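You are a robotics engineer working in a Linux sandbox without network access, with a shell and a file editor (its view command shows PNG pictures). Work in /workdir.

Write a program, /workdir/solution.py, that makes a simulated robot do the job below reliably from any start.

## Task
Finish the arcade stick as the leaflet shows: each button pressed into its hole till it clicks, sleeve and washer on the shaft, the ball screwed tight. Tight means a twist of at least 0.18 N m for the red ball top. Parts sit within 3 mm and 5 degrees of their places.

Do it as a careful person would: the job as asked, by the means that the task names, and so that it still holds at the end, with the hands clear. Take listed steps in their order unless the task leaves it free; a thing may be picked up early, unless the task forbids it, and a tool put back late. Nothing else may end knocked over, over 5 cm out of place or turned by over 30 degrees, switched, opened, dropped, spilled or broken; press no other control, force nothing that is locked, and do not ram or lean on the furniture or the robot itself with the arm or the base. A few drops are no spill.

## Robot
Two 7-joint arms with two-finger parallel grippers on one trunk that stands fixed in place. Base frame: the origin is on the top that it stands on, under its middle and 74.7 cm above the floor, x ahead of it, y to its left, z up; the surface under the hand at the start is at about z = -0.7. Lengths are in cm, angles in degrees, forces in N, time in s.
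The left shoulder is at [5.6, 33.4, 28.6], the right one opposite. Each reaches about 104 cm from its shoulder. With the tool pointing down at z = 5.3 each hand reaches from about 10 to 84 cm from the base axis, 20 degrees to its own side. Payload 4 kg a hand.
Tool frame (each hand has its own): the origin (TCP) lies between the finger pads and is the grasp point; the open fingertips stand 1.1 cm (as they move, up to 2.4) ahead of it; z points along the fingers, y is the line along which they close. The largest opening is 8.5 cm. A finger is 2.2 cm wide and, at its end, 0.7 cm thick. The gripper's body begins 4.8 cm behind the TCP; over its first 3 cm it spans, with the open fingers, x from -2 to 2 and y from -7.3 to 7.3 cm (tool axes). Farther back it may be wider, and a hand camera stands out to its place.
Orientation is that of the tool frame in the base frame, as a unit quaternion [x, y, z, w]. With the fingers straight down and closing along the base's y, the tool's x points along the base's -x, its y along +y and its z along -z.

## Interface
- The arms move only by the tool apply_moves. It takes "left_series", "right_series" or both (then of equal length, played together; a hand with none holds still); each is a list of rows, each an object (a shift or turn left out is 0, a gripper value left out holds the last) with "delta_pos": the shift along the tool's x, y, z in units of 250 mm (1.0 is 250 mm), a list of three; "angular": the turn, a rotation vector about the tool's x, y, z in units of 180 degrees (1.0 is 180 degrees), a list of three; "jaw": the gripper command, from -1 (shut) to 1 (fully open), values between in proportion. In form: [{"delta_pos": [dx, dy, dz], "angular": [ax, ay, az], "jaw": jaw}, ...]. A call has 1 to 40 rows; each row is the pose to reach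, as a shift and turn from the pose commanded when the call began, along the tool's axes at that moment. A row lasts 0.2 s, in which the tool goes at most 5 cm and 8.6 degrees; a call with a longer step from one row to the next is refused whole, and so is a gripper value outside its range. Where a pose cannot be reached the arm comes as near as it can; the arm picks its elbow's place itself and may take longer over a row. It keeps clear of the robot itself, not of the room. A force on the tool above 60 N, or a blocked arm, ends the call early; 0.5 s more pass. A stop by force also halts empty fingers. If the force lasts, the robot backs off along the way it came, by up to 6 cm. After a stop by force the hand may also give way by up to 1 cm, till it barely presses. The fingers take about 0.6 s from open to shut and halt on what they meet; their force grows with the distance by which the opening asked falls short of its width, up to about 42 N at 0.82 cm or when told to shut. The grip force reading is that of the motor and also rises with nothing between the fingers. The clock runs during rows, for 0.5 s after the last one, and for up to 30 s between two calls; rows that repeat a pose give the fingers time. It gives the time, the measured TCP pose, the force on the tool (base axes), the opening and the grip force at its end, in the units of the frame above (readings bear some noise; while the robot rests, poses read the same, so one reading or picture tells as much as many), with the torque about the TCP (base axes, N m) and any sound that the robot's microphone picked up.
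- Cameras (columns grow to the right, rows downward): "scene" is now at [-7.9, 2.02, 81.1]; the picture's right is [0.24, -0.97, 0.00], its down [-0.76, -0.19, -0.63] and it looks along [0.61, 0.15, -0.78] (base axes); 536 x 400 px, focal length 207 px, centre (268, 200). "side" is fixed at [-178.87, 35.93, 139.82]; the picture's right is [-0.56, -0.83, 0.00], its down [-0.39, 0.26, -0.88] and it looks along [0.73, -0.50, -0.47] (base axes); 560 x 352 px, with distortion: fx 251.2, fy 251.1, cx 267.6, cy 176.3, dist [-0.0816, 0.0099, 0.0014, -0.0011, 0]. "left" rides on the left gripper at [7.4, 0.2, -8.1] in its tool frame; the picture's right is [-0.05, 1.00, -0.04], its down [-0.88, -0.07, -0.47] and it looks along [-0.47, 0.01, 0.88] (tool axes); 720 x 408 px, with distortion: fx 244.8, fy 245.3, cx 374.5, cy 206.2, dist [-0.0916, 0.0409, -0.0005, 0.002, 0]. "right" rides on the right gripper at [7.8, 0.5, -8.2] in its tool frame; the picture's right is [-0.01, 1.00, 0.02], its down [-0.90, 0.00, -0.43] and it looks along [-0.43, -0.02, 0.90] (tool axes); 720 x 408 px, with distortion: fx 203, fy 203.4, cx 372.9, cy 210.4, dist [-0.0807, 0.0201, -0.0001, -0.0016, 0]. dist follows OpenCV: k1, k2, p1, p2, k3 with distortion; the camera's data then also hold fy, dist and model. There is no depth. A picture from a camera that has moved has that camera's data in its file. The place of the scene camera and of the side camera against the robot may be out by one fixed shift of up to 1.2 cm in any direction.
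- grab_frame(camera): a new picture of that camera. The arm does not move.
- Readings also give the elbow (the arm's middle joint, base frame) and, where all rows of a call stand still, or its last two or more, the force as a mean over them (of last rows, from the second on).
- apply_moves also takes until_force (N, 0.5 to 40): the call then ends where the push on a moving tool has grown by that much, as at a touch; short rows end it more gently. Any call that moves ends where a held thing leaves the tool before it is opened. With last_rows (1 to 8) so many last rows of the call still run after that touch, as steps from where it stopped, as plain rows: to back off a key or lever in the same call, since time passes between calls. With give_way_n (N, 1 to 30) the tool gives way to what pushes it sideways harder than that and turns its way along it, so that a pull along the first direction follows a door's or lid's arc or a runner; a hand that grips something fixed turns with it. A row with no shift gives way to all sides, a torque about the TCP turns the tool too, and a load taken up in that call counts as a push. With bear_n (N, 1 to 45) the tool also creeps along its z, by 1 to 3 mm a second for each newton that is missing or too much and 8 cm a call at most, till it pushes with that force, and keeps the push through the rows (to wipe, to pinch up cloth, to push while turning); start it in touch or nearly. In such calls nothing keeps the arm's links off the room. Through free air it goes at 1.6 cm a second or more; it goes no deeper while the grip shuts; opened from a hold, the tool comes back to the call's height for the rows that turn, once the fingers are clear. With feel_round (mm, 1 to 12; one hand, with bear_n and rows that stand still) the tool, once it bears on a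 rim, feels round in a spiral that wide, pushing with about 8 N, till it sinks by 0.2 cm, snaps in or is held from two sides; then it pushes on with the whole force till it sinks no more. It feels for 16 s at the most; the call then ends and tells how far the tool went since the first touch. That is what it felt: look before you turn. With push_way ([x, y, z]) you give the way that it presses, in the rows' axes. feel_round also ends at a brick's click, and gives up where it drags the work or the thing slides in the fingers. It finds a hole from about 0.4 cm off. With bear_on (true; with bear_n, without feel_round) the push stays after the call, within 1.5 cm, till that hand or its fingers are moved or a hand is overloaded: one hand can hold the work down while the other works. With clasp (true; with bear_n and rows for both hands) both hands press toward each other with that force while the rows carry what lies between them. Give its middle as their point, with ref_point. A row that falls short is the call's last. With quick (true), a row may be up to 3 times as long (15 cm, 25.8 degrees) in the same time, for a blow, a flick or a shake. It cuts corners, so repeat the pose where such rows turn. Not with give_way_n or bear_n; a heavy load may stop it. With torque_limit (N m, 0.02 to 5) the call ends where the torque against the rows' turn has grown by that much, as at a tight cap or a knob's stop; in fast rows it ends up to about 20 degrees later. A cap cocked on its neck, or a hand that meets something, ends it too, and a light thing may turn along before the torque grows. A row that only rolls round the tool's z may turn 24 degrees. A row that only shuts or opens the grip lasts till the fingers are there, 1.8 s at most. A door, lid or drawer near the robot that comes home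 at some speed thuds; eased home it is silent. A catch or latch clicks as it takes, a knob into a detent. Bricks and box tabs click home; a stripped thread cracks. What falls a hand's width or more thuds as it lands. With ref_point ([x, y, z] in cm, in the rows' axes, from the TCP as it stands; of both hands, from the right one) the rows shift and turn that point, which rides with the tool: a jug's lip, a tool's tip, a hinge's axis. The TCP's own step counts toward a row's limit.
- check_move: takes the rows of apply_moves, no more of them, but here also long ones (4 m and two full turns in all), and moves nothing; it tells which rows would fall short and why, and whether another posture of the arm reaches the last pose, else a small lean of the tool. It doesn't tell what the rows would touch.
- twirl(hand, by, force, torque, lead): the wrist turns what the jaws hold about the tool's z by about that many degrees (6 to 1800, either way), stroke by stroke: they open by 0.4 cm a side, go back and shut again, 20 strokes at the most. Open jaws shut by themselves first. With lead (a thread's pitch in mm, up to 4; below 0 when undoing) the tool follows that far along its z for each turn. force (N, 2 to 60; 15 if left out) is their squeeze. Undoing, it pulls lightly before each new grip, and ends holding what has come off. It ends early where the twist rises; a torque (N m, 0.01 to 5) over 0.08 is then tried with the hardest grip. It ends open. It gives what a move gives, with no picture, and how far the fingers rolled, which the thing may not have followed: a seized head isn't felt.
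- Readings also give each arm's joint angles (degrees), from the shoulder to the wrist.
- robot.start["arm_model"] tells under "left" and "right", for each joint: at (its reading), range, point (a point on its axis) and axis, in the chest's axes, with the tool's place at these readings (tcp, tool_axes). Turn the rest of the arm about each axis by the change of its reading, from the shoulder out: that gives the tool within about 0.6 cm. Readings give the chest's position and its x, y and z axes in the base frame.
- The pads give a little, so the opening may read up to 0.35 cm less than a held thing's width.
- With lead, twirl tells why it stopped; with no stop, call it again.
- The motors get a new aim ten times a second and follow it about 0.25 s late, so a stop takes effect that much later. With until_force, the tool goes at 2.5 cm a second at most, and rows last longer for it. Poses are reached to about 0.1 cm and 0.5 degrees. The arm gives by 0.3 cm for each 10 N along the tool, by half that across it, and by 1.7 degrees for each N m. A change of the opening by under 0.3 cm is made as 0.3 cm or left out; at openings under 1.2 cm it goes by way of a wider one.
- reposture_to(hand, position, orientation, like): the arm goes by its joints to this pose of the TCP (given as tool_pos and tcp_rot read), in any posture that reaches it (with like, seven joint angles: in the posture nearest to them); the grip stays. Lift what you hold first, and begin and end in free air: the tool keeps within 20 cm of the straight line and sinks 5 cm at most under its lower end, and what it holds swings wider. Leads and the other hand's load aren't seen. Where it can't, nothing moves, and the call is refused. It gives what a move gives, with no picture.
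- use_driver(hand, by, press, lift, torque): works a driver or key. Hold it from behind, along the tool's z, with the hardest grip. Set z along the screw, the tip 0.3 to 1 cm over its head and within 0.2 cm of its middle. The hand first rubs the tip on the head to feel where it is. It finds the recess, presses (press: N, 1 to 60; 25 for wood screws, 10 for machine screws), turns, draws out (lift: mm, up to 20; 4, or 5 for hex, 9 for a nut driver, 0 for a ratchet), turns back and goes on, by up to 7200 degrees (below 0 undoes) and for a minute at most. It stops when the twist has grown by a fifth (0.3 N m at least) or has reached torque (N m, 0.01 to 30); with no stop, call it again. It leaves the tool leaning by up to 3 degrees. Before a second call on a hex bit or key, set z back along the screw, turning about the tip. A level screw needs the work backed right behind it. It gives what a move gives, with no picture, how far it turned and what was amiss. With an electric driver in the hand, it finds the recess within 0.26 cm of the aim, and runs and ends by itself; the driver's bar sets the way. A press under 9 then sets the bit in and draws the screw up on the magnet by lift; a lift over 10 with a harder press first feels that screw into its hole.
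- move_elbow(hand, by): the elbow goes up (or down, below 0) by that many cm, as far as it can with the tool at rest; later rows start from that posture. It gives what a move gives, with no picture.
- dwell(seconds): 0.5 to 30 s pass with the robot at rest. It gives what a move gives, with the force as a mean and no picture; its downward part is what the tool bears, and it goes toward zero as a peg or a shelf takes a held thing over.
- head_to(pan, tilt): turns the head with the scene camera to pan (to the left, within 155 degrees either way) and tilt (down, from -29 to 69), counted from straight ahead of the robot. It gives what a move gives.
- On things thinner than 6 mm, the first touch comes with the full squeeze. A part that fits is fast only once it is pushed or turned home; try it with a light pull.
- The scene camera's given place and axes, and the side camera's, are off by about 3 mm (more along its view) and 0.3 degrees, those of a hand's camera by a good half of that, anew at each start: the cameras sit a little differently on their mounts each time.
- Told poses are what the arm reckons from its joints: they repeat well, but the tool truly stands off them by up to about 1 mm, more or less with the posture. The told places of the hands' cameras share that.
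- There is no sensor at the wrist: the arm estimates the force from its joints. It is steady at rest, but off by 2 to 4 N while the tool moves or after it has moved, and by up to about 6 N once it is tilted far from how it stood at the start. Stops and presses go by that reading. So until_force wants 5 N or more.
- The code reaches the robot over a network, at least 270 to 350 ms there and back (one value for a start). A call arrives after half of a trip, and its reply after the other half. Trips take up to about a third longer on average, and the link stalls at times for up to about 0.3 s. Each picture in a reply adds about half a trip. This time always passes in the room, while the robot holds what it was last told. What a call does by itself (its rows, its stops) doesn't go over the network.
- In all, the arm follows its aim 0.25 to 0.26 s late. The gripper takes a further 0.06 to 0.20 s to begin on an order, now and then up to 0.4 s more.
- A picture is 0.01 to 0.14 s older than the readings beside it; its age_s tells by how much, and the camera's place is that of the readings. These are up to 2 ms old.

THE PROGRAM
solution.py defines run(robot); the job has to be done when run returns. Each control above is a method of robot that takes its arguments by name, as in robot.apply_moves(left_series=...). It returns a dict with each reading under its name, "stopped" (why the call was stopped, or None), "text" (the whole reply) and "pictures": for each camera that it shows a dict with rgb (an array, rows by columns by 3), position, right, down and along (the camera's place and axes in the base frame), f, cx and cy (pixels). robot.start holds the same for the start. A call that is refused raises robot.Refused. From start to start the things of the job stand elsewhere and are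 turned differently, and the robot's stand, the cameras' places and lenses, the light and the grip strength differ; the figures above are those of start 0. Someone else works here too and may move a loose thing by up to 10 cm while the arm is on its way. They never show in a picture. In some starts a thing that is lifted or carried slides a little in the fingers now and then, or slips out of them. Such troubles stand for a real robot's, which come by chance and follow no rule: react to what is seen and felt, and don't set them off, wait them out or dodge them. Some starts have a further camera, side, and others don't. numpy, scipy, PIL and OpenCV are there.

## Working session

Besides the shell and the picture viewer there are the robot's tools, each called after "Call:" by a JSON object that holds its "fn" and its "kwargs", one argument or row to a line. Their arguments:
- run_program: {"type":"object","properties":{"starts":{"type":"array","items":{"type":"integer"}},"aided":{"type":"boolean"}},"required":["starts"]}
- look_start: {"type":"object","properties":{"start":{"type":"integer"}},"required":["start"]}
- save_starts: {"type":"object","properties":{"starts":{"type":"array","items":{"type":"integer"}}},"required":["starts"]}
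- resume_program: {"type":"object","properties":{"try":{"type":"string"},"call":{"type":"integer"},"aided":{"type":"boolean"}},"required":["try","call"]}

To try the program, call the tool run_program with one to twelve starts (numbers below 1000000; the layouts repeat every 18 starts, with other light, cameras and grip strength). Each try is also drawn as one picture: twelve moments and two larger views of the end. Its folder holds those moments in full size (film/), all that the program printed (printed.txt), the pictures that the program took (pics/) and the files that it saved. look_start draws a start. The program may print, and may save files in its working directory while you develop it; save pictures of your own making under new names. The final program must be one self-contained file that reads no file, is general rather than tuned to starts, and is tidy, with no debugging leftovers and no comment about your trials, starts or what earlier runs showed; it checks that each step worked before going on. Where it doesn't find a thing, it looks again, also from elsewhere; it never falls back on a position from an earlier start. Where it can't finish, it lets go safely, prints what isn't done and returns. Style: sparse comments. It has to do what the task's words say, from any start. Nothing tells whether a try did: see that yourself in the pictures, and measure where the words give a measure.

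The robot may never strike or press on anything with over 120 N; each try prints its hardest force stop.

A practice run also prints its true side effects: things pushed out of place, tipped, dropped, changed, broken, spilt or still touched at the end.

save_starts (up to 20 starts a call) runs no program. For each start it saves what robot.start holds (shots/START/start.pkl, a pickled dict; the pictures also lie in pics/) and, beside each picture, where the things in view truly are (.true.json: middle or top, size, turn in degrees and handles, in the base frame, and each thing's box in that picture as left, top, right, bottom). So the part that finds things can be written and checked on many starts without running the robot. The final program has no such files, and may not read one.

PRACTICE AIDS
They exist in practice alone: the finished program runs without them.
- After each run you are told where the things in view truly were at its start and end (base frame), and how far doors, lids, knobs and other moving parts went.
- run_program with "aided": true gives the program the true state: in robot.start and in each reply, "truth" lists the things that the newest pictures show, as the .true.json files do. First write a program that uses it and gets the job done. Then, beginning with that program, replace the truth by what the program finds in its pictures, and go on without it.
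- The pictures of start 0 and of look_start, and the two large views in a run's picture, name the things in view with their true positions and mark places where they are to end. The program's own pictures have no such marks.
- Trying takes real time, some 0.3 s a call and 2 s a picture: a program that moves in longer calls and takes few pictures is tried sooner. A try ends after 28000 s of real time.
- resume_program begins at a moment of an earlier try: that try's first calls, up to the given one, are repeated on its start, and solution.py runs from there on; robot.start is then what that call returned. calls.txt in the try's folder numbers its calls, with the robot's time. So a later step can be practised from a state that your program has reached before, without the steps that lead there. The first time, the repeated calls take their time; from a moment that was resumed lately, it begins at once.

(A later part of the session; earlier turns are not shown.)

Call:
{"fn": "run_program", "kwargs": {
  "starts": [0,1,2,3,5,6,7,8,9,10,11,19],
  "aided": true
}}

```text
start 0: the program ran to its end; ended at 301 s after 149 calls; force stops 0; side effects: none; picture: runs/012_start0/film.png
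truly, at the start (base frame, cm): arcade stick case middle [55.6, -3.3, 3.7], turned 135.0 degrees; shaft sleeve middle [67.6, -29.2, 1.5], turned 140.0 degrees; dust washer middle [75.3, -26.8, 0.7], turned 137.0 degrees; large red button middle [31.1, 17.8, 1.4], turned -13.0 degrees; large yellow button middle [24.7, 11.3, 1.4], turned 139.0 degrees; large green button middle [36.6, 19.8, 1.4], turned -110.0 degrees; large blue button middle [39.0, 28.5, 1.4], turned 162.0 degrees; large white button middle [39.6, 16.3, 1.4], turned -2.0 degrees; large red button middle [31.3, 6.9, 1.4], turned -4.0 degrees; large yellow button middle [36.8, 10.9, 1.4], turned -4.0 degrees; large green button middle [43.8, 19.8, 1.4], turned -151.0 degrees; small orange button middle [77.1, -15.6, 1.4], turned 78.0 degrees; small purple button middle [64.4, -21.9, 1.4], turned -38.0 degrees; small white button middle [72.3, -19.6, 1.4], turned -65.0 degrees; red ball top middle [81.0, -24.0, 1.5], turned -43.0 degrees; button tray middle [35.4, 16.2, -0.2], turned 137.0 degrees
truly, at the end (base frame, cm): arcade stick case middle [55.6, -3.3, 3.7], turned 135.0 degrees; shaft sleeve middle [67.6, -29.2, 1.5], turned 140.0 degrees; dust washer middle [75.3, -26.8, 0.7], turned 137.0 degrees; large red button middle [31.1, 17.8, 1.4], turned -13.0 degrees; large yellow button middle [24.7, 11.3, 1.4], turned 139.0 degrees; large green button middle [36.6, 19.8, 1.4], turned -110.0 degrees; large blue button middle [39.0, 28.5, 1.4], turned 162.0 degrees; large white button middle [39.6, 16.3, 1.4], turned -2.0 degrees; large red button middle [31.3, 6.9, 1.4], turned -4.0 degrees; large yellow button middle [36.8, 10.9, 1.4], turned -4.0 degrees; large green button middle [43.8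, 19.8, 1.4], turned -151.0 degrees; small orange button middle [49.1, -5.8, 3.5], turned 102.0 degrees; small purple button middle [46.3, -3.0, 3.5], turned -69.0 degrees; small white button middle [43.4, -0.2, 3.5], turned -90.0 degrees; red ball top middle [57.0, -3.6, 4.7], turned -13.0 degrees; arcade stick leaflet middle [33.4, -26.5, 12.5], turned 149.0 degrees
Stopped: it did not click. Not done: upper red button, upper yellow button, upper green button, upper blue button, lower white button, lower red button, lower yellow button, lower green button, sleeve, washer, ball top.
done 3 sim 301 real 571 cpu 41 calls 149

start 1: the program ran to its end; ended at 1088 s after 417 calls; force stops 0; side effects: none; picture: runs/012_start1/film.png
truly, at the start (base frame, cm): arcade stick case middle [50.6, -8.2, 4.3], turned 133.0 degrees; shaft sleeve middle [70.6, -34.6, 2.1], turned -138.0 degrees; dust washer middle [76.2, -26.3, 1.4], turned -53.0 degrees; large red button middle [36.1, 14.6, 2.1], turned 167.0 degrees; large yellow button middle [27.5, 15.5, 2.1], turned -151.0 degrees; large green button middle [31.8, 11.5, 2.1], turned -113.0 degrees; large blue button middle [48.1, 23.2, 1.6], turned -124.0 degrees; large white button middle [30.7, 3.8, 2.1], turned 120.0 degrees; large red button middle [25.6, 8.6, 2.1], turned 61.0 degrees; large yellow button middle [48.5, 15.6, 1.6], turned -69.0 degrees; large green button middle [34.3, 19.2, 2.1], turned -142.0 degrees; small orange button middle [77.0, -14.6, 2.1], turned 139.0 degrees; small purple button middle [67.4, -26.6, 2.1], turned 130.0 degrees; small white button middle [72.0, -22.5, 2.1], turned -75.0 degrees; red ball top middle [79.1, -19.9, 2.1], turned -60.0 degrees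; button tray middle [33.4, 14.4, 0.5], turned 136.0 degrees
truly, at the end (base frame, cm): arcade stick case middle [50.6, -8.1, 4.3], turned 133.0 degrees; shaft sleeve middle [58.2, -13.6, 6.1], turned -106.0 degrees; dust washer middle [58.2, -13.6, 4.6], turned -36.0 degrees; large red button middle [52.0, -8.5, 4.1], turned -142.0 degrees; large yellow button middle [48.7, -0.6, 4.1], turned 169.0 degrees; large green button middle [45.6, -3.5, 4.1], turned -122.0 degrees; large blue button middle [43.3, -0.2, 4.1], turned -152.0 degrees; large white button middle [55.2, -5.5, 4.1], turned -179.0 degrees; large red button middle [51.4, -3.6, 4.1], turned 118.0 degrees; large yellow button middle [48.3, -6.5, 4.1], turned -88.0 degrees; large green button middle [46.4, 2.7, 4.1], turned 67.0 degrees; small orange button middle [44.0, -10.4, 4.1], turned 155.0 degrees; small purple button middle [41.3, -7.5, 4.1], turned 104.0 degrees; small white button middle [38.6, -4.6, 4.1], turned -98.0 degrees; red ball top middle [58.2, -13.6, 9.4], turned -67.0 degrees; arcade stick leaflet middle [30.6, -26.6, 13.2], turned 128.0 degrees
done 14 sim 1088 real 2018 cpu 116 calls 417

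start 2: the program did not end by itself; ended at 260 s after 131 calls; force stops 0; side effects: none; picture: runs/012_start2/film.png
truly, at the start (base frame, cm): arcade stick case middle [56.9, -10.5, 4.0], turned 132.0 degrees; shaft sleeve middle [64.2, -41.0, 1.8], turned 44.0 degrees; dust washer middle [72.1, -37.1, 1.0], turned 88.0 degrees; large red button middle [31.6, 11.1, 1.7], turned 113.0 degrees; large yellow button middle [30.2, 2.6, 1.7], turned 93.0 degrees; large green button middle [26.1, 5.6, 1.7], turned -89.0 degrees; large blue button middle [42.4, 20.2, 1.7], turned -12.0 degrees; large white button middle [41.7, 7.9, 1.7], turned 61.0 degrees; large red button middle [35.5, 4.9, 1.7], turned 98.0 degrees; large yellow button middle [35.3, 16.4, 1.7], turned -136.0 degrees; large green button middle [45.3, 11.3, 1.7], turned -83.0 degrees; small orange button middle [74.7, -28.1, 1.7], turned -155.0 degrees; small purple button middle [67.4, -32.8, 1.7], turned -106.0 degrees; small white button middle [63.7, -34.2, 1.7], turned 40.0 degrees; red ball top middle [77.1, -33.6, 1.7], turned 139.0 degrees; button tray middle [35.8, 9.7, 0.1], turned 123.0 degrees
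truly, at the end (base frame, cm): arcade stick case middle [56.9, -10.5, 4.0], turned 132.0 degrees; dust washer middle [72.1, -37.1, 1.0], turned 88.0 degrees; large red button middle [31.6, 11.1, 1.7], turned 113.0 degrees; large yellow button middle [30.2, 2.6, 1.7], turned 93.0 degrees; large green button middle [26.1, 5.6, 1.7], turned -89.0 degrees; large blue button middle [42.4, 20.2, 1.7], turned -12.0 degrees; large white button middle [41.7, 7.9, 1.7], turned 61.0 degrees; large red button middle [35.5, 4.9, 1.7], turned 98.0 degrees; large yellow button middle [35.3, 16.4, 1.7], turned -136.0 degrees; large green button middle [45.3, 11.3, 1.7], turned -83.0 degrees; small orange button middle [50.3, -12.7, 3.8], turned -136.0 degrees; small purple button middle [47.6, -9.7, 3.8], turned -118.0 degrees; small white button middle [44.9, -6.8, 3.8], turned 21.0 degrees; red ball top middle [77.1, -33.6, 1.7], turned 139.0 degrees; stick parts tray middle [70.5, -33.7, 0.5], turned 119.0 degrees; teal t-shirt middle [76.9, -64.4, 3.9], its own corners (two of the hem, then the upper outer ends) [[83.4, -57.6, -0.1], [77.4, -66.5, -0.3], [74.3, -49.5, 0.8], [86.0, -64.3, -0.3]], the middle of its top edge [66.6, -69.4, 0.0], 12% lying open

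start 3: the program ran to its end; ended at 1030 s after 380 calls; force stops 0; side effects: none; picture: runs/012_start3/film.png
truly, at the start (base frame, cm): arcade stick case middle [50.6, -4.0, 3.4], turned 41.0 degrees; shaft sleeve middle [57.1, -32.5, 1.2], turned 130.0 degrees; dust washer middle [65.4, -26.4, 0.5], turned 116.0 degrees; large red button middle [22.6, 11.2, 1.2], turned 174.0 degrees; large yellow button middle [39.7, 24.4, 1.2], turned 83.0 degrees; large green button middle [27.1, 17.4, 1.2], turned 3.0 degrees; large blue button middle [34.8, 16.9, 1.2], turned 164.0 degrees; large white button middle [30.1, 22.3, 1.2], turned 14.0 degrees; large red button middle [26.7, 3.9, 1.2], turned 83.0 degrees; large yellow button middle [48.9, 19.1, 0.7], turned 47.0 degrees; large green button middle [30.1, 12.5, 1.2], turned -10.0 degrees; small orange button middle [54.8, -23.1, 1.2], turned 1.0 degrees; small purple button middle [64.7, -15.1, 1.2], turned 128.0 degrees; small white button middle [61.7, -20.3, 1.2], turned -46.0 degrees; red ball top middle [69.9, -20.4, 1.2], turned -4.0 degrees; arcade stick leaflet middle [24.7, -22.5, 12.3], turned 123.0 degrees
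truly, at the end (base frame, cm): arcade stick case middle [50.6, -4.0, 3.4], turned 41.0 degrees; shaft sleeve middle [44.8, -11.4, 5.2], turned 156.0 degrees; dust washer middle [44.8, -11.4, 3.7], turned 139.0 degrees; large red button middle [55.1, -5.0, 3.2], turned -160.0 degrees; large yellow button middle [58.1, -2.4, 3.2], turned 99.0 degrees; large green button middle [61.6, -0.2, 3.2], turned -68.0 degrees; large blue button middle [58.8, 3.0, 3.2], turned -159.0 degrees; large white button middle [53.0, -8.7, 3.2], turned -72.0 degrees; large red button middle [50.2, -5.4, 3.2], turned 98.0 degrees; large yellow button middle [52.3, -1.8, 3.2], turned -25.0 degrees; large green button middle [55.3, 0.9, 3.2], turned 50.0 degrees; small orange button middle [48.5, 2.6, 3.2], turned 32.0 degrees; small purple button middle [51.5, 5.2, 3.2], turned 150.0 degrees; small white button middle [54.6, 7.9, 3.2], turned -16.0 degrees; red ball top middle [44.8, -11.4, 8.6], turned -3.0 degrees; teal t-shirt middle [71.9, -57.1, 3.4], its own corners (two of the hem, then the upper outer ends) [[78.5, -50.4, -0.7], [72.3, -59.1, -0.8], [69.6, -42.1, 0.2], [81.0, -57.1, -0.9]], the middle of its top edge [61.5, -61.9, -0.5], 12% lying open
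done 14 sim 1030 real 1936 cpu 102 calls 380

start 5: the program ran to its end; ended at 1186 s after 426 calls; force stops 0; side effects: none; picture: runs/012_start5/film.png
truly, at the start (base frame, cm): arcade stick case middle [54.5, -1.8, 4.1], turned -34.0 degrees; shaft sleeve middle [70.4, -32.9, 1.9], turned -98.0 degrees; dust washer middle [76.0, -24.9, 1.1], turned -38.0 degrees; large red button middle [24.9, 7.6, 1.9], turned -3.0 degrees; large yellow button middle [37.7, 12.0, 1.9], turned 128.0 degrees; large green button middle [27.1, 12.3, 1.9], turned -146.0 degrees; large blue button middle [42.5, 26.7, 1.4], turned 120.0 degrees; large white button middle [37.1, 21.1, 1.9], turned -16.0 degrees; large red button middle [28.7, 4.1, 1.9], turned 5.0 degrees; large yellow button middle [30.6, 19.1, 1.9], turned -65.0 degrees; large green button middle [34.1, 6.8, 1.9], turned 52.0 degrees; small orange button middle [68.4, -21.5, 1.9], turned -174.0 degrees; small purple button middle [63.4, -26.5, 1.9], turned -10.0 degrees; small white button middle [74.8, -12.4, 1.9], turned -24.0 degrees; red ball top middle [80.7, -20.5, 1.9], turned -139.0 degrees; arcade stick leaflet middle [34.1, -24.7, 13.0], turned 143.0 degrees
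truly, at the end (base frame, cm): arcade stick case middle [54.5, -1.8, 4.1], turned -34.0 degrees; shaft sleeve middle [45.9, 1.7, 5.9], turned -59.0 degrees; dust washer middle [45.9, 1.7, 4.3], turned -4.0 degrees; large red button middle [54.8, -6.5, 3.9], turned 86.0 degrees; large yellow button middle [57.2, -2.9, 3.9], turned 128.0 degrees; large green button middle [61.1, -11.4, 3.9], turned -112.0 degrees; large blue button middle [63.5, -7.8, 3.9], turned 137.0 degrees; large white button middle [50.7, -5.4, 3.9], turned -89.0 degrees; large red button middle [53.1, -1.8, 3.9], turned 20.0 degrees; large yellow button middle [58.1, -8.7, 3.9], turned -124.0 degrees; large green button middle [60.5, -5.1, 3.9], turned 61.0 degrees; small orange button middle [60.4, 1.9, 3.9], turned -155.0 degrees; small purple button middle [63.7, -0.3, 3.9], turned -16.0 degrees; small white button middle [67.0, -2.5, 3.9], turned -39.0 degrees; red ball top middle [45.9, 1.8, 9.2], turned -141.0 degrees; arcade stick leaflet middle [34.1, -24.7, 13.0], turned 143.0 degrees
done 14 sim 1186 real 2033 cpu 117 calls 426

start 6: the program ran to its end; ended at 1131 s after 426 calls; force stops 0; side effects: none; picture: runs/012_start6/film.png
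truly, at the start (base frame, cm): arcade stick case middle [55.5, -9.1, 4.2], turned -133.0 degrees; shaft sleeve middle [68.1, -37.1, 2.0], turned 132.0 degrees; dust washer middle [72.8, -34.8, 1.2], turned -72.0 degrees; large red button middle [41.1, 17.6, 2.0], turned -178.0 degrees; large yellow button middle [35.1, 16.1, 2.0], turned -137.0 degrees; large green button middle [50.3, 18.6, 2.0], turned 81.0 degrees; large blue button middle [44.0, 13.8, 2.0], turned 128.0 degrees; large white button middle [29.9, 9.5, 2.0], turned -72.0 degrees; large red button middle [27.6, 16.4, 2.0], turned -35.0 degrees; large yellow button middle [43.6, 22.4, 2.0], turned 113.0 degrees; large green button middle [35.3, 9.2, 2.0], turned 14.0 degrees; small orange button middle [63.5, -33.4, 2.0], turned 64.0 degrees; small purple button middle [69.1, -30.7, 2.0], turned -14.0 degrees; small white button middle [76.2, -23.5, 2.0], turned 141.0 degrees; red ball top middle [79.4, -32.3, 2.0], turned -8.0 degrees; button tray middle [38.1, 15.1, 0.3], turned 115.0 degrees
truly, at the end (base frame, cm): arcade stick case middle [55.5, -9.1, 4.2], turned -133.0 degrees; shaft sleeve middle [60.4, -1.2, 6.0], turned 167.0 degrees; dust washer middle [60.3, -1.2, 4.4], turned -40.0 degrees; large red button middle [55.7, -7.7, 4.0], turned -147.0 degrees; large yellow button middle [54.1, -11.6, 4.0], turned 176.0 degrees; large green button middle [51.4, -14.6, 4.0], turned -13.0 degrees; large blue button middle [48.2, -17.1, 4.0], turned 170.0 degrees; large white button middle [52.6, -4.8, 4.0], turned -70.0 degrees; large red button middle [50.9, -8.7, 4.0], turned -69.0 degrees; large yellow button middle [48.2, -11.7, 4.0], turned 42.0 degrees; large green button middle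 [45.0, -14.2, 4.0], turned 56.0 degrees; small orange button middle [58.3, -15.5, 4.0], turned 82.0 degrees; small purple button middle [55.6, -18.5, 4.0], turned -1.0 degrees; small white button middle [52.9, -21.4, 4.0], turned 151.0 degrees; red ball top middle [60.4, -1.1, 9.3], turned -13.0 degrees; teal t-shirt middle [74.7, -61.7, 4.2], its own corners (two of the hem, then the upper outer ends) [[81.6, -55.3, 0.1], [75.1, -63.8, -0.1], [73.1, -46.6, 1.0], [83.8, -62.2, -0.1]], the middle of its top edge [64.1, -66.0, 0.3], 12% lying open
done 14 sim 1131 real 2037 cpu 122 calls 426

start 7: the simulator could not run this start; take another

start 8: the program ran to its end; ended at 594 s after 280 calls; force stops 0; side effects: none; picture: runs/012_start8/film.png
truly, at the start (base frame, cm): arcade stick case middle [56.1, 3.6, 3.5], turned 140.0 degrees; shaft sleeve middle [71.7, -26.6, 1.3], turned -98.0 degrees; dust washer middle [76.7, -23.4, 0.5], turned -39.0 degrees; large red button middle [36.2, 23.9, 1.3], turned -18.0 degrees; large yellow button middle [33.3, 6.2, 1.3], turned 78.0 degrees; large green button middle [38.6, 18.5, 1.3], turned -151.0 degrees; large blue button middle [30.2, 20.8, 1.3], turned -29.0 degrees; large white button middle [37.5, 12.5, 1.3], turned 126.0 degrees; large red button middle [21.8, 5.4, 1.3], turned 56.0 degrees; large yellow button middle [29.5, 2.9, 1.3], turned -147.0 degrees; large green button middle [27.6, 12.9, 1.3], turned 36.0 degrees; small orange button middle [72.4, -19.5, 1.3], turned 10.0 degrees; small purple button middle [66.6, -22.9, 1.3], turned 78.0 degrees; small white button middle [77.6, -10.8, 1.3], turned -104.0 degrees; red ball top middle [81.8, -20.5, 1.3], turned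 164.0 degrees; button tray middle [31.3, 13.4, -0.4], turned 143.0 degrees
truly, at the end (base frame, cm): arcade stick case middle [56.1, 3.6, 3.5], turned 140.0 degrees; shaft sleeve middle [71.7, -26.6, 1.3], turned -98.0 degrees; dust washer middle [76.7, -23.4, 0.5], turned -39.0 degrees; large red button middle [57.6, 3.4, 3.3], turned -31.0 degrees; large yellow button middle [53.6, 4.9, 3.3], turned 48.0 degrees; large green button middle [50.6, 7.5, 3.3], turned -154.0 degrees; large blue button middle [47.9, 10.6, 3.3], turned -32.0 degrees; large white button middle [60.3, 6.7, 3.3], turned 179.0 degrees; large red button middle [21.8, 5.4, 1.3], turned 56.0 degrees; large yellow button middle [29.5, 2.9, 1.3], turned -147.0 degrees; large green button middle [27.6, 12.9, 1.3], turned 36.0 degrees; small orange button middle [49.9, 0.5, 3.3], turned 37.0 degrees; small purple button middle [46.8, 3.1, 3.3], turned 71.0 degrees; small white button middle [43.8, 5.7, 3.3], turned -128.0 degrees; red ball top middle [56.4, 8.2, 4.5], turned 157.0 degrees; arcade stick leaflet middle [32.8, -25.7, 12.4], turned 131.0 degrees
Stopped: it did not click. Not done: lower red button, lower yellow button, lower green button, sleeve, washer, ball top.
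done 8 sim 594 real 1357 cpu 109 calls 280

start 9: the simulator could not run this start; take another

start 10: the program ran to its end; ended at 948 s after 409 calls; force stops 0; side effects: as ball is still touched; picture: runs/012_start10/film.png
truly, at the start (base frame, cm): arcade stick case middle [56.0, -4.2, 3.4], turned -123.0 degrees; dust washer middle [77.1, -29.6, 0.5], turned 136.0 degrees; large red button middle [45.2, 22.1, 1.2], turned -150.0 degrees; large yellow button middle [26.2, 12.3, 1.2], turned 142.0 degrees; large green button middle [33.8, 18.8, 1.2], turned -44.0 degrees; large blue button middle [37.0, 10.5, 1.2], turned 40.0 degrees; large white button middle [30.9, 14.3, 1.2], turned 176.0 degrees; large red button middle [32.1, 6.8, 1.2], turned -1.0 degrees; large yellow button middle [40.5, 27.1, 1.2], turned 36.0 degrees; large green button middle [37.5, 15.9, 1.2], turned -175.0 degrees; small orange button middle [67.4, -27.9, 1.2], turned 164.0 degrees; small purple button middle [77.5, -16.9, 1.2], turned -142.0 degrees; small white button middle [72.3, -23.4, 1.2], turned -23.0 degrees; red ball top middle [80.8, -24.3, 1.2], turned 161.0 degrees; button tray middle [34.9, 15.9, -0.4], turned 140.0 degrees
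truly, at the end (base frame, cm): arcade stick case middle [56.0, -4.2, 3.4], turned -123.0 degrees; shaft sleeve middle [59.5, 4.5, 5.2], turned 179.0 degrees; dust washer middle [59.5, 4.5, 3.7], turned 167.0 degrees; large red button middle [56.0, -2.8, 3.2], turned -166.0 degrees; large yellow button middle [55.0, -6.9, 3.2], turned 127.0 degrees; large green button middle [46.6, -11.0, 3.2], turned -93.0 degrees; large blue button middle [50.2, -13.3, 3.2], turned -29.0 degrees; large white button middle [52.4, -0.4, 3.2], turned -150.0 degrees; large red button middle [51.4, -4.6, 3.2], turned -20.0 degrees; large yellow button middle [49.2, -7.9, 3.2], turned -17.0 degrees; large green button middle [52.8, -10.3, 3.2], turned 133.0 degrees; small orange button middle [59.9, -10.0, 3.2], turned -168.0 degrees; small purple button middle [57.7, -13.4, 3.2], turned -122.0 degrees; small white button middle [55.6, -16.8, 3.2], turned -4.0 degrees; red ball top middle [42.7, -59.4, 32.8], turned -4.0 degrees
Stopped: it would not go in. Not done: ball top.
done 13 sim 947 real 1789 cpu 112 calls 409

start 11: the program ran to its end; ended at 1040 s after 398 calls; force stops 0; side effects: none; picture: runs/012_start11/film.png
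truly, at the start (base frame, cm): arcade stick case middle [42.5, -0.2, 4.2], turned 133.0 degrees; shaft sleeve middle [59.6, -24.5, 2.0], turned -121.0 degrees; dust washer middle [68.0, -19.4, 1.3], turned -46.0 degrees; large red button middle [16.1, 9.6, 2.0], turned 121.0 degrees; large yellow button middle [27.8, 20.0, 2.0], turned 39.0 degrees; large green button middle [23.8, 22.8, 2.0], turned -65.0 degrees; large blue button middle [40.1, 26.3, 1.5], turned -30.0 degrees; large white button middle [18.4, 18.3, 2.0], turned -39.0 degrees; large red button middle [25.7, 11.8, 2.0], turned -34.0 degrees; large yellow button middle [31.1, 32.8, 1.5], turned 176.0 degrees; large green button middle [21.1, 5.4, 2.0], turned 81.0 degrees; small orange button middle [70.7, -7.5, 2.0], turned 19.0 degrees; small purple button middle [65.0, -14.1, 2.0], turned -60.0 degrees; small white button middle [59.2, -15.8, 2.0], turned -114.0 degrees; red ball top middle [74.2, -13.0, 2.0], turned 58.0 degrees; arcade stick leaflet middle [24.4, -21.5, 13.1], turned 153.0 degrees
truly, at the end (base frame, cm): arcade stick case middle [42.5, -0.2, 4.2], turned 133.0 degrees; shaft sleeve middle [50.1, -5.7, 6.0], turned -96.0 degrees; dust washer middle [50.1, -5.7, 4.5], turned -25.0 degrees; large red button middle [44.0, -0.5, 4.0], turned 84.0 degrees; large yellow button middle [40.2, 1.5, 4.0], turned -68.0 degrees; large green button middle [38.3, 10.7, 4.0], turned -56.0 degrees; large blue button middle [35.2, 7.7, 4.0], turned -58.0 degrees; large white button middle [47.1, 2.4, 4.0], turned -75.0 degrees; large red button middle [43.3, 4.4, 4.0], turned 19.0 degrees; large yellow button middle [40.6, 7.3, 4.0], turned 170.0 degrees; large green button middle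 [37.5, 4.4, 4.0], turned 103.0 degrees; small orange button middle [36.0, -2.5, 4.0], turned 43.0 degrees; small purple button middle [33.2, 0.4, 4.0], turned 27.0 degrees; small white button middle [30.5, 3.3, 4.0], turned -22.0 degrees; red ball top middle [50.2, -5.7, 9.4], turned 51.0 degrees
done 14 sim 1040 real 2032 cpu 127 calls 398

start 19: the program ran to its end; ended at 200 s after 93 calls; force stops 0; side effects: none; picture: runs/012_start19/film.png
truly, at the start (base frame, cm): arcade stick case middle [50.6, -8.2, 4.3], turned 133.0 degrees; shaft sleeve middle [70.6, -34.6, 2.1], turned -138.0 degrees; dust washer middle [76.2, -26.3, 1.4], turned -53.0 degrees; large red button middle [36.1, 14.6, 2.1], turned 167.0 degrees; large yellow button middle [27.5, 15.5, 2.1], turned -151.0 degrees; large green button middle [31.8, 11.5, 2.1], turned -113.0 degrees; large blue button middle [48.1, 23.2, 1.6], turned -124.0 degrees; large white button middle [30.7, 3.8, 2.1], turned 120.0 degrees; large red button middle [25.6, 8.6, 2.1], turned 61.0 degrees; large yellow button middle [48.5, 15.6, 1.6], turned -69.0 degrees; large green button middle [34.3, 19.2, 2.1], turned -142.0 degrees; small orange button middle [77.0, -14.6, 2.1], turned 139.0 degrees; small purple button middle [67.4, -26.6, 2.1], turned 130.0 degrees; small white button middle [72.0, -22.5, 2.1], turned -75.0 degrees; red ball top middle [79.1, -19.9, 2.1], turned -60.0 degrees; arcade stick leaflet middle [30.6, -26.6, 13.2], turned 128.0 degrees
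truly, at the end (base frame, cm): 
Stopped: stopped in row 16 (right hand): the held thing left the tool; the commanded pose is now the measured one. Not done: small purple button, small white button, upper red button, upper yellow button, upper green button, upper blue button, lower white button, lower red button, lower yellow button, lower green button, sleeve, washer, ball top.
done 1 sim 199 real 205 cpu 12 calls 93
```

```bash
cd /workdir && wc -l src/* && cat src/a_vision.py
```

```text
  427 src/a_vision.py
  163 src/b_hand.py
  448 src/c_job.py
   48 src/d_dev.py
 1086 total
"""Finishes the arcade stick: buttons, sleeve, washer and ball top. Lengths are in cm."""
import itertools
from collections import namedtuple

import cv2
import numpy as np
from scipy.spatial.transform import Rotation

X, Y, Z = np.eye(3)

# A part is a stack of cylinders (radius, bottom, top) above its foot.
LARGE = ((1.36, 0, 0.6), (1.46, 0.6, 2.0), (1.7, 2.0, 2.3), (1.25, 2.3, 3.05))
SMALL = ((1.06, 0, 0.6), (1.16, 0.6, 2.0), (1.4, 2.0, 2.3), (0.95, 2.3, 3.05))
SLEEVE = ((0.62, 0, 3.4),)
SLEEVE_BORE = 0.38
WASHER = ((1.9, 0, 0.3),)
BALL = ((1.75, 0, 3.3),)
BALL_MIDDLE = 1.55
HUES = dict(red=357, orange=21, yellow=48, green=130, teal=178, blue=221, purple=265)

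# The case's frame lies in the middle of its panel, with the stick toward -x.
CASE_HALF = np.array([15.0, 9.5])
CASE_HEIGHT = 4.5
BAR = ((-13.05, 4.55), (-1.6, 5.04))
SHAFT = (-9.2, -1.8)
SHAFT_TOP = 4.3

Step = namedtuple("Step", "name shape colour place seat")
LEAFLET = [
    Step("small orange button", SMALL, "orange", (2.8, 6.4), -2.0),
    Step("small purple button", SMALL, "purple", (6.8, 6.4), -2.0),
    Step("small white button", SMALL, "white", (10.8, 6.4), -2.0),
    Step("upper red button", LARGE, "red", (-1.2, -0.8), -2.0),
    Step("upper yellow button", LARGE, "yellow", (2.8, 0.6), -2.0),
    Step("upper green button", LARGE, "green", (6.8, 0.6), -2.0),
    Step("upper blue button", LARGE, "blue", (10.8, 0.0), -2.0),
    Step("lower white button", LARGE, "white", (-1.2, -5.1), -2.0),
    Step("lower red button", LARGE, "red", (2.8, -3.7), -2.0),
    Step("lower yellow button", LARGE, "yellow", (6.8, -3.7), -2.0),
    Step("lower green button", LARGE, "green", (10.8, -4.3), -2.0),
    Step("sleeve", SLEEVE, "black", SHAFT, 0.0),
    Step("washer", WASHER, "black", SHAFT, 0.0),
    Step("ball top", BALL, "red", SHAFT, 3.4),
]
BUTTONS = LEAFLET[:11]


def norm(v):
    return np.linalg.norm(v, axis=-1)


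def unit(v):
    return v / np.maximum(norm(v), 1e-9)[..., None]


def turn(axis, degrees):
    return Rotation.from_rotvec(np.asarray(axis, float) * degrees, degrees=True).as_matrix()


def rotvec(matrix):
    return Rotation.from_matrix(matrix).as_rotvec(degrees=True)


def wrap(degrees):
    return (degrees + 180) % 360 - 180


def bearing(v):
    return np.degrees(np.arctan2(v[1], v[0]))


def fingertip(width):
    """How far the fingertips stand ahead of the TCP at this opening."""
    return np.sqrt(5.7 ** 2 - (width / 2 - 0.65) ** 2) - 3.3


class Pose:
    def __init__(self, pos=(0, 0, 0), rot=np.eye(3)):
        self.pos, self.rot = np.array(pos, float), np.array(rot, float)

    def __call__(self, points):
        return np.asarray(points, float) @ self.rot.T + self.pos

    def __mul__(self, other):
        return Pose(self(other.pos), self.rot @ other.rot)

    def __add__(self, shift):
        return Pose(self.pos + shift, self.rot)

    def inverse(self):
        return Pose(-self.pos @ self.rot, self.rot.T)


def tone(rgb, colour):
    """A level that is higher on a thing of this colour than around it."""
    r, g, b = rgb[..., 0], rgb[..., 1], rgb[..., 2]
    top = np.maximum(np.maximum(r, g), b)
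    if colour == "lit":
        return 1.5 * np.log(top + 60)
    if colour == "white":
        return np.log(np.minimum(np.minimum(r, g), b) + 60)
    if colour == "black":
        return -1.5 * np.log(top / 2 + (r + g + b) / 6 + 60)
    u, v = (r - (g + b) / 2) / (top + 25), 0.866 * (g - b) / (top + 25)
    cos, sin = float(np.cos(np.radians(HUES[colour]))), float(np.sin(np.radians(HUES[colour])))
    along, across = u * cos + v * sin, np.abs(v * cos - u * sin)
    return 1.5 * np.maximum(along - 1.5 * np.maximum(across - 0.3 * along, 0), -0.1)


class View:
    """A picture from a hand's camera. The hand's mount corrects the camera's told pose."""

    def __init__(self, picture, hand, tool, width):
        self.rgb = cv2.GaussianBlur(np.asarray(picture["rgb"], np.float32), (0, 0), 0.7)
        u, _, vt = np.linalg.svd(np.array([picture[k] for k in ("right", "down", "along")], float))
        self.told = Pose(picture["position"], (u @ vt).T)
        self.focal = np.array([picture["f"], picture.get("fy", picture["f"])])
        self.centre = np.array([picture["cx"], picture["cy"]])
        self.dist = picture.get("dist", [0] * 5)
        self.hand, self.tool = hand, tool
        self.clear = self.beside_gripper(width)
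        self.slopes = {}

    @property
    def camera(self):
        return self.told * self.hand.mount

    def pixels(self, points):
        q = self.camera.inverse()(points)
        depth = np.maximum(q[..., 2], np.hypot(q[..., 0], q[..., 1]) / 2.6 + 1e-6)
        x, y = q[..., 0] / depth, q[..., 1] / depth
        k1, k2, p1, p2, k3 = self.dist
        r = x * x + y * y
        gain = 1 + r * (k1 + r * (k2 + r * k3))
        bent = [x * gain + 2 * p1 * x * y + p2 * (r + 2 * x * x), y * gain + p1 * (r + 2 * y * y) + 2 * p2 * x * y]
        return np.stack(bent, -1) * self.focal + self.centre

    def beside_gripper(self, width):
        clear = np.zeros(self.rgb.shape[:2], np.float32)
        clear[4:-4, 4:-4] = 1
        tip, half = fingertip(width), width / 2
        pad = [(1.1, half, tip), (1.1, half + 0.75, tip), (1.1, half, tip - 3.8), (1.4, half + 1.2, tip - 3.8)]
        link = [(2.0, half + 0.1, tip - 3.7), (2.0, half + 2.6, tip - 4.3), (2.0, 0.6, -9.5), (2.0, 6.5, -9.5)]
        palm = [(3.9, 0, -7.2), (3.9, 4.5, -7.2), (1.5, 0, -5.6), (1.5, 4.5, -5.6), (3.9, 0, -9.5), (3.9, 4.5, -9.5)]
        for side, corners in itertools.product((-1, 1), (pad, link, palm)):
            box = np.array([(x * face, y * side, z) for x, y, z in corners for face in (-1, 1)])
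            uv = self.pixels(self.tool(box))
            cv2.fillConvexPoly(clear, cv2.convexHull(np.round(uv).astype(np.int32)), 0)
        return cv2.erode(clear, np.ones((3, 3)))

    def sees(self, points):
        return sample(self.clear, self.pixels(points)) > 0.99

    def project(self, points, tangents):
        """Pixels of edge points, and their outward normals in the picture."""
        uv = self.pixels(points)
        way = unit(self.pixels(points + 0.01 * tangents) - uv)
        return uv, np.stack([-way[..., 1], way[..., 0]], -1)

    def agreement(self, uv, normals, colour):
        """How well, from 0 to 1, an edge of that colour runs through each pixel, and which of them show."""
        if colour not in self.slopes:
            level = cv2.GaussianBlur(tone(self.rgb, colour), (0, 0), 0.8)
            slope = np.dstack([cv2.Sobel(level, cv2.CV_32F, 1, 0), cv2.Sobel(level, cv2.CV_32F, 0, 1)]) / 8
            self.slopes[colour] = np.dstack([slope, self.clear])
        got = sample(self.slopes[colour], uv)
        size, shows = norm(got[..., :2]), got[..., 2] > 0.99
        inward = np.maximum(-(got[..., :2] * normals).sum(-1), 0) / (size + 1e-9)
        faint = 0.012 if colour == "black" else 0.025
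        return inward ** 6 * size ** 2 / (size ** 2 + faint ** 2) * shows, shows

    def match(self, points, tangents, colour, reach):
        """Seeks the edge across each point: gives its offset (px), a weight, and pixels per cm of shift."""
        uv, normals = self.project(points, tangents)
        rate = np.stack([((self.pixels(points + 0.01 * e) - uv) * normals).sum(-1) for e in (X, Y, Z)], -1) * 100
        span = np.maximum(reach * norm(rate), 1.5)
        count = int(2 * min(span.max(), 30)) + 4
        offsets = np.arange(-count, count + 1) / 2
        lines = uv[:, None] + offsets[:, None] * normals[:, None]
        along = normals[:, None, ::-1] * (1, -1)
        rgb = sum(sample(self.rgb, lines + k * along) for k in (-1, 0, 1)) / 3
        level, shows = tone(rgb, colour), sample(self.clear, lines) > 0.99
        step = norm(rgb[:, :-4] - rgb[:, 4:])
        before, middle, after, offsets = step[:, :-2], step[:, 1:-1], step[:, 2:], offsets[3:-3]
        peak = (middle > before) & (middle >= after) & shows[:, :-6] & shows[:, 6:]
        fall = np.maximum(level[:, 1:-5] - level[:, 5:-1], 0) * peak
        merit = fall * np.maximum(1 - (offsets / (span[:, None] + 1)) ** 2, 0)
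        at = np.arange(len(uv)), merit.argmax(1)
        fine = (before[at] - after[at]) / np.minimum(before[at] + after[at] - 2 * middle[at], -1e-9) / 4
        strength = fall[at] * (merit[at] > 0)
        weight = strength ** 2 / (strength ** 2 + (0.3 * np.percentile(strength, 85) + 0.01) ** 2)
        return offsets[at[1]] + np.clip(fine, -0.5, 0.5), weight, rate


def sample(image, uv):
    flat = np.asarray(uv, np.float32).reshape(-1, 2)
    padded = np.zeros((len(flat) // 512 + 1, 512, 2), np.float32)
    padded.reshape(-1, 2)[:len(flat)] = flat
    got = cv2.remap(image, padded, None, cv2.INTER_LINEAR).reshape(-1, *image.shape[2:])
    return got[:len(flat)].reshape(uv.shape[:-1] + image.shape[2:])


def circle(count):
    angles = (np.arange(count) + 0.5) * 2 * np.pi / count
    return np.stack([np.cos(angles), np.sin(angles), 0 * angles], -1)


def pierces(eye, points, cylinder):
    """Whether the rays from the eye through the points pass through an upright cylinder at the origin."""
    radius, bottom, top = cylinder
    rays = points - eye
    slope = rays[:, :2] / np.where(np.abs(rays[:, 2:]) < 1e-6, 1e-6, rays[:, 2:])
    start, run = eye[:2] + slope * (bottom - eye[2]), slope * (top - bottom)
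    share = np.clip(-(start * run).sum(1) / ((run * run).sum(1) + 1e-12), 0, 1)
    return norm(start + share[:, None] * run) < radius


def outline(shape, eye):
    """A part's silhouette in its own frame: points, and tangents that run anticlockwise for the eye."""
    if shape is BALL:
        radius, way = shape[0][0], eye - BALL_MIDDLE * Z
        sine, ahead = radius / norm(way), unit(way)
        side = unit(np.cross(ahead, X if abs(ahead[0]) < 0.9 else Y))
        normals = circle(48) @ [side, np.cross(ahead, side), ahead] * np.sqrt(1 - sine ** 2) + sine * ahead
        points = BALL_MIDDLE * Z + radius * normals
        return points, unit(np.cross(eye - points, normals))
    found = []
    for cylinder in shape:
        radius, bottom, top = cylinder
        ring = circle(int(30 * radius) + 4)
        pieces = []
        for height, face in ((bottom, -1), (top, 1)):
            points = radius * ring + height * Z
            wall, lid = ((eye - points) * ring).sum(1), (eye[2] - height) * face
            normals = ring * abs(lid) + np.outer(np.abs(wall), face * Z)
            pieces.append(np.hstack([points, normals])[wall * lid < 0])
        if norm(eye[:2]) > radius:
            count = int((top - bottom) * norm(eye[:2]) / norm(eye) / 0.2)
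            opening = np.degrees(np.arccos(radius / norm(eye[:2])))
            for side in (-1, 1):
                normal = turn(Z, bearing(eye) + side * opening)[:, 0]
                heights = np.linspace(bottom, top, count + 2)[1:-1]
                pieces.append(np.hstack([radius * normal + np.outer(heights, Z), np.tile(normal, (count, 1))]))
        piece = np.vstack(pieces)
        for other in shape:
            if other is not cylinder:
                piece = piece[~pierces(eye, piece[:, :3] + 0.06 * unit(piece[:, 3:]), other)]
        found.append(piece)
    found = np.vstack(found)
    return found[:, :3], unit(np.cross(eye - found[:, :3], found[:, 3:]))


def rims(shape, eye):
    """The near rims of a button's flange and cap, where a lit top meets a shaded wall."""
    points, tangents = [], []
    for radius, bottom, top in shape[-2:]:
        ring = circle(int(30 * radius) + 4)
        rim = radius * ring + top * Z
        near = ((unit(eye - rim) * ring).sum(1) > 0.17) & (eye[2] > top)
        points.append(rim[near])
        tangents.append(np.cross(Z, ring)[near])
    return np.vstack(points), np.vstack(tangents)


def part_edges(step):
    if len(step.shape) > 1:
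        return lambda eye: [(*outline(step.shape, eye), step.colour), (*rims(step.shape, eye), "lit")]
    if step.shape is SLEEVE:
        bore = circle(14) * SLEEVE_BORE + SLEEVE[0][2] * Z, np.cross(Z, circle(14)), "black"
        return lambda eye: [(*outline(step.shape, eye), step.colour)] + [bore] * bool(unit(eye)[2] > 0.6)
    return lambda eye: [(*outline(step.shape, eye), step.colour)]


def case_edges(fitted, unsure=()):
    """The edges that the case shows once these steps are done: open holes, fitted buttons and the teal bar."""
    def edges(eye):
        groups = []
        for step in BUTTONS:
            middle = np.array([*step.place, 0])
            if step in fitted:
                foot = middle + step.seat * Z
                for trace, colour in ((outline, step.colour), (rims, "lit")):
                    points, tangents = trace(step.shape[-2:], eye - foot)
                    groups.append((points + foot, tangents, colour, step))
            elif step not in unsure:
                # Only a hole's near rim is sharp in any light; the far wall may be bright or dark.
                radius, ring = step.shape[1][0], circle(48)
                near = (unit(eye - middle - radius * ring) * ring).sum(1) > -0.04
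                groups.append((middle + radius * ring[near], np.cross(Z, ring[near]), "black", step))
        (left, low), (right, high) = BAR
        points = [(x, y, 0) for y in (low, high) for x in np.linspace(left + 0.3, right - 0.3, 24)]
        points += [(x, (low + high) / 2, 0) for x in (left, right) for _ in range(3)]
        groups.append((np.array(points), np.repeat([X, -X, -Y, Y], [24, 24, 3, 3], axis=0), "teal", None))
        points, tangents = (np.vstack([group[k] for group in groups]) for k in (0, 1))
        sizes = [len(group[0]) for group in groups]
        colours = np.repeat([group[2] for group in groups], sizes)
        hidden = np.zeros(len(points), bool)
        for step in fitted:
            foot = np.array([*step.place, step.seat])
            others = np.repeat([group[3] is not step for group in groups], sizes)
            for radius, bottom, top in step.shape[-2:]:
                hidden |= others & pierces(eye - foot, points - foot, (radius + 0.15, bottom, top))
        keeps = {colour: (colours == colour) & ~hidden for colour in sorted(set(colours))}
        return [(points[keep], tangents[keep], colour) for colour, keep in keeps.items()]
    return edges


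def shown(view, edges, pose):
    """The model's edges in the base frame, as far as the picture shows them."""
    for points, tangents, colour in edges(pose.inverse()(view.camera.pos)):
        keep = view.sees(pose(points))
        if keep.any():
            yield pose(points[keep]), tangents[keep] @ pose.rot.T, colour


def support(view, edges, pose, least=0.5):
    """The share of the model's visible edges that the picture bears out, if at least so many are visible."""
    marks = []
    for points, tangents, colour in shown(view, edges, pose):
        offset, weight, rate = view.match(points, tangents, colour, 0.15)
        close = np.exp(-(offset / (0.9 + 0.04 * norm(rate))) ** 2) * (weight > 0)
        marks.extend(close * np.sqrt(view.agreement(*view.project(points, tangents), colour)[0]))
    whole = sum(len(group[0]) for group in edges(pose.inverse()(view.camera.pos)))
    return sum(marks) / max(len(marks), least * whole)


def fit(views, edges, pose, spread, reaches=(0.4, 0.25, 0.12, 0.1), calibrate=False):
    """Moves a model onto the edges in the views. spread: how far it may be off (3 x cm, 3 x degrees)."""
    spread = np.maximum([*spread, *np.repeat([0.2, 0.25], 3) * calibrate, 0.4], 1e-5)
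    total = np.zeros(13)
    for reach in reaches:
        rows = [np.zeros((0, 15))]
        for view in views:
            camera = view.camera
            for points, tangents, colour in shown(view, edges, pose):
                offset, weight, rate = view.match(points, tangents, colour, reach)
                swing, pan = (np.radians(np.cross(points - pivot.pos, rate)) for pivot in (pose, camera))
                rows.append(np.column_stack([rate, swing, -rate @ camera.rot, -pan @ camera.rot,
                                             np.ones(len(rate)), offset, weight]))
        rows = np.vstack(rows)
        rates, offsets, weights = rows[:, :13] * spread, rows[:, 13], rows[:, 14]
        change = np.zeros(13)
        for scale in (4, 2, 1, 0.6, 0.6):
            trust = weights / (1 + ((offsets - rates @ change) / scale) ** 2) ** 2
            change = np.linalg.solve(rates.T * trust @ rates + np.eye(13), rates.T @ (trust * offsets) - total)
        total[:12] += change[:12]
        change *= spread
        pose = Pose(pose.pos + change[:3], turn(change[3:6], 1) @ pose.rot)
        if calibrate:
            views[0].hand.mount *= Pose(change[6:9], turn(change[9:12], 1))
    return pose


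def spots(view, colour, radius, grid, pitch):
    """How much more of the colour lies within the radius of each grid point than around it."""
    uv = view.pixels(grid)
    shows = sample(view.clear, uv) * (unit(view.camera.pos - grid)[..., 2] > 0.45).astype(np.float32)
    level = tone(sample(view.rgb, uv), colour) * shows
    inner, outer = (cv2.GaussianBlur(level, (0, 0), k * radius / pitch)
                    / (cv2.GaussianBlur(shows, (0, 0), k * radius / pitch) + 1e-6) for k in (0.5, 1.1))
    return (inner - outer) * (shows > 0.99)


def plane(middle, reach, pitch):
    line = np.arange(-round(reach / pitch), round(reach / pitch) + 1) * pitch
    return middle + line[:, None, None] * X + line[None, :, None] * Y


def spot_case(view, fitted, middle, reach):
    """The likeliest poses of the case, found by the pattern of its holes and buttons."""
    pitch, rim = 0.3, 50
    grid = plane(middle, reach + rim * pitch, pitch)
    marks = [(step.place, step.colour if step in fitted else "black") for step in BUTTONS]
    marks += [((x, (BAR[0][1] + BAR[1][1]) / 2), "teal") for x in np.linspace(BAR[0][0] + 1, BAR[1][0] - 1, 4)]
    maps = {colour: np.tanh(spots(view, colour, 0.7 if colour == "teal" else 1.5, grid, pitch) / 0.25)
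            for colour in {colour for _, colour in marks}}
    size, found = len(grid) - 2 * rim, []
    for yaw in range(0, 360, 3):
        rot, score = turn(Z, yaw), 0
        for place, colour in marks:
            i, j = np.round(rot[:2, :2] @ place / pitch).astype(int) + rim
            score = score + maps[colour][i:i + size, j:j + size]
        i, j = np.unravel_index(score.argmax(), score.shape)
        found.append((score[i, j], Pose(grid[i + rim, j + rim], rot)))
    return [pose for _, pose in sorted(found, key=lambda entry: -entry[0])[:3]]


def scan(views, edges, pose, reach, pitch):
    """The level shift of a model that best lines it up with the edges in the views."""
    shifts, score = plane(np.zeros(3), reach, pitch).reshape(-1, 3), 0
    for view in views:
        for points, tangents, colour in edges(pose.inverse()(view.camera.pos)):
            normals = view.project(pose(points), tangents @ pose.rot.T)[1]
            marks, shows = view.agreement(view.pixels(pose(points) + shifts[:, None]), normals, colour)
            score = score + marks.sum(1) / np.maximum(shows.sum(1), 0.6 * len(points) + 1e-9)
    return pose + shifts[score.argmax()]


def colour_of(view, shape, pose):
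    """The colour name, among those of parts of this shape, that fits what lies at the pose."""
    radius, _, top = shape[-1]
    ring = circle(24) * radius * (0.5 if shape in (LARGE, SMALL, BALL) else 0.75) + 0.9 * top * Z
    rgb = np.median(sample(view.rgb, view.pixels(pose(ring))), 0)
    hue, saturation, value = cv2.cvtColor(rgb[None, None] / 255, cv2.COLOR_RGB2HSV)[0, 0]
    if saturation < 0.3 or value < 0.2:
        return "white" if value > 0.45 else "black"
    names = {step.colour for step in LEAFLET if step.shape is shape} & set(HUES)
    off, name = min([(abs(wrap(hue - HUES[name])), name) for name in names] + [(28, "other")])
    return name


def find_parts(views, step, middle, reach, most=8):
    """Upright parts of the step's kind that stand at about the height of the middle, as (score, pose)."""
    pitch, edges = 0.25, part_edges(step)
    radius, top = max(step.shape)[0], step.shape[-1][2]
    grid = plane(middle + (0.5 if step.shape is BALL else 0.75) * top * Z, reach, pitch)
    level = np.min([spots(view, step.colour, radius, grid, pitch) for view in views], 0)
    peaks = (level == cv2.dilate(level, np.ones((7, 7)))) & (level > 0.01)
    found = []
    for point in grid[peaks][np.argsort(-level[peaks])[:most if step.colour in HUES else 6 * most]]:
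        pose = scan(views, edges, Pose([*point[:2], middle[2]]), 1.2, 0.15)
        pose = fit(views, edges, pose, (1, 1, 0.4, 0, 0, 0), (0.35, 0.2, 0.1))
        score = np.sqrt(np.prod([support(view, edges, pose) for view in (views[0], views[-1])]))
        if score > 0.2 and colour_of(views[0], step.shape, pose) == step.colour:
            found.append((score, pose))
    found.sort(key=lambda entry: -entry[0])
    return [entry for k, entry in enumerate(found) if all(norm(entry[1].pos - p.pos) > 1.5 for _, p in found[:k])]
```

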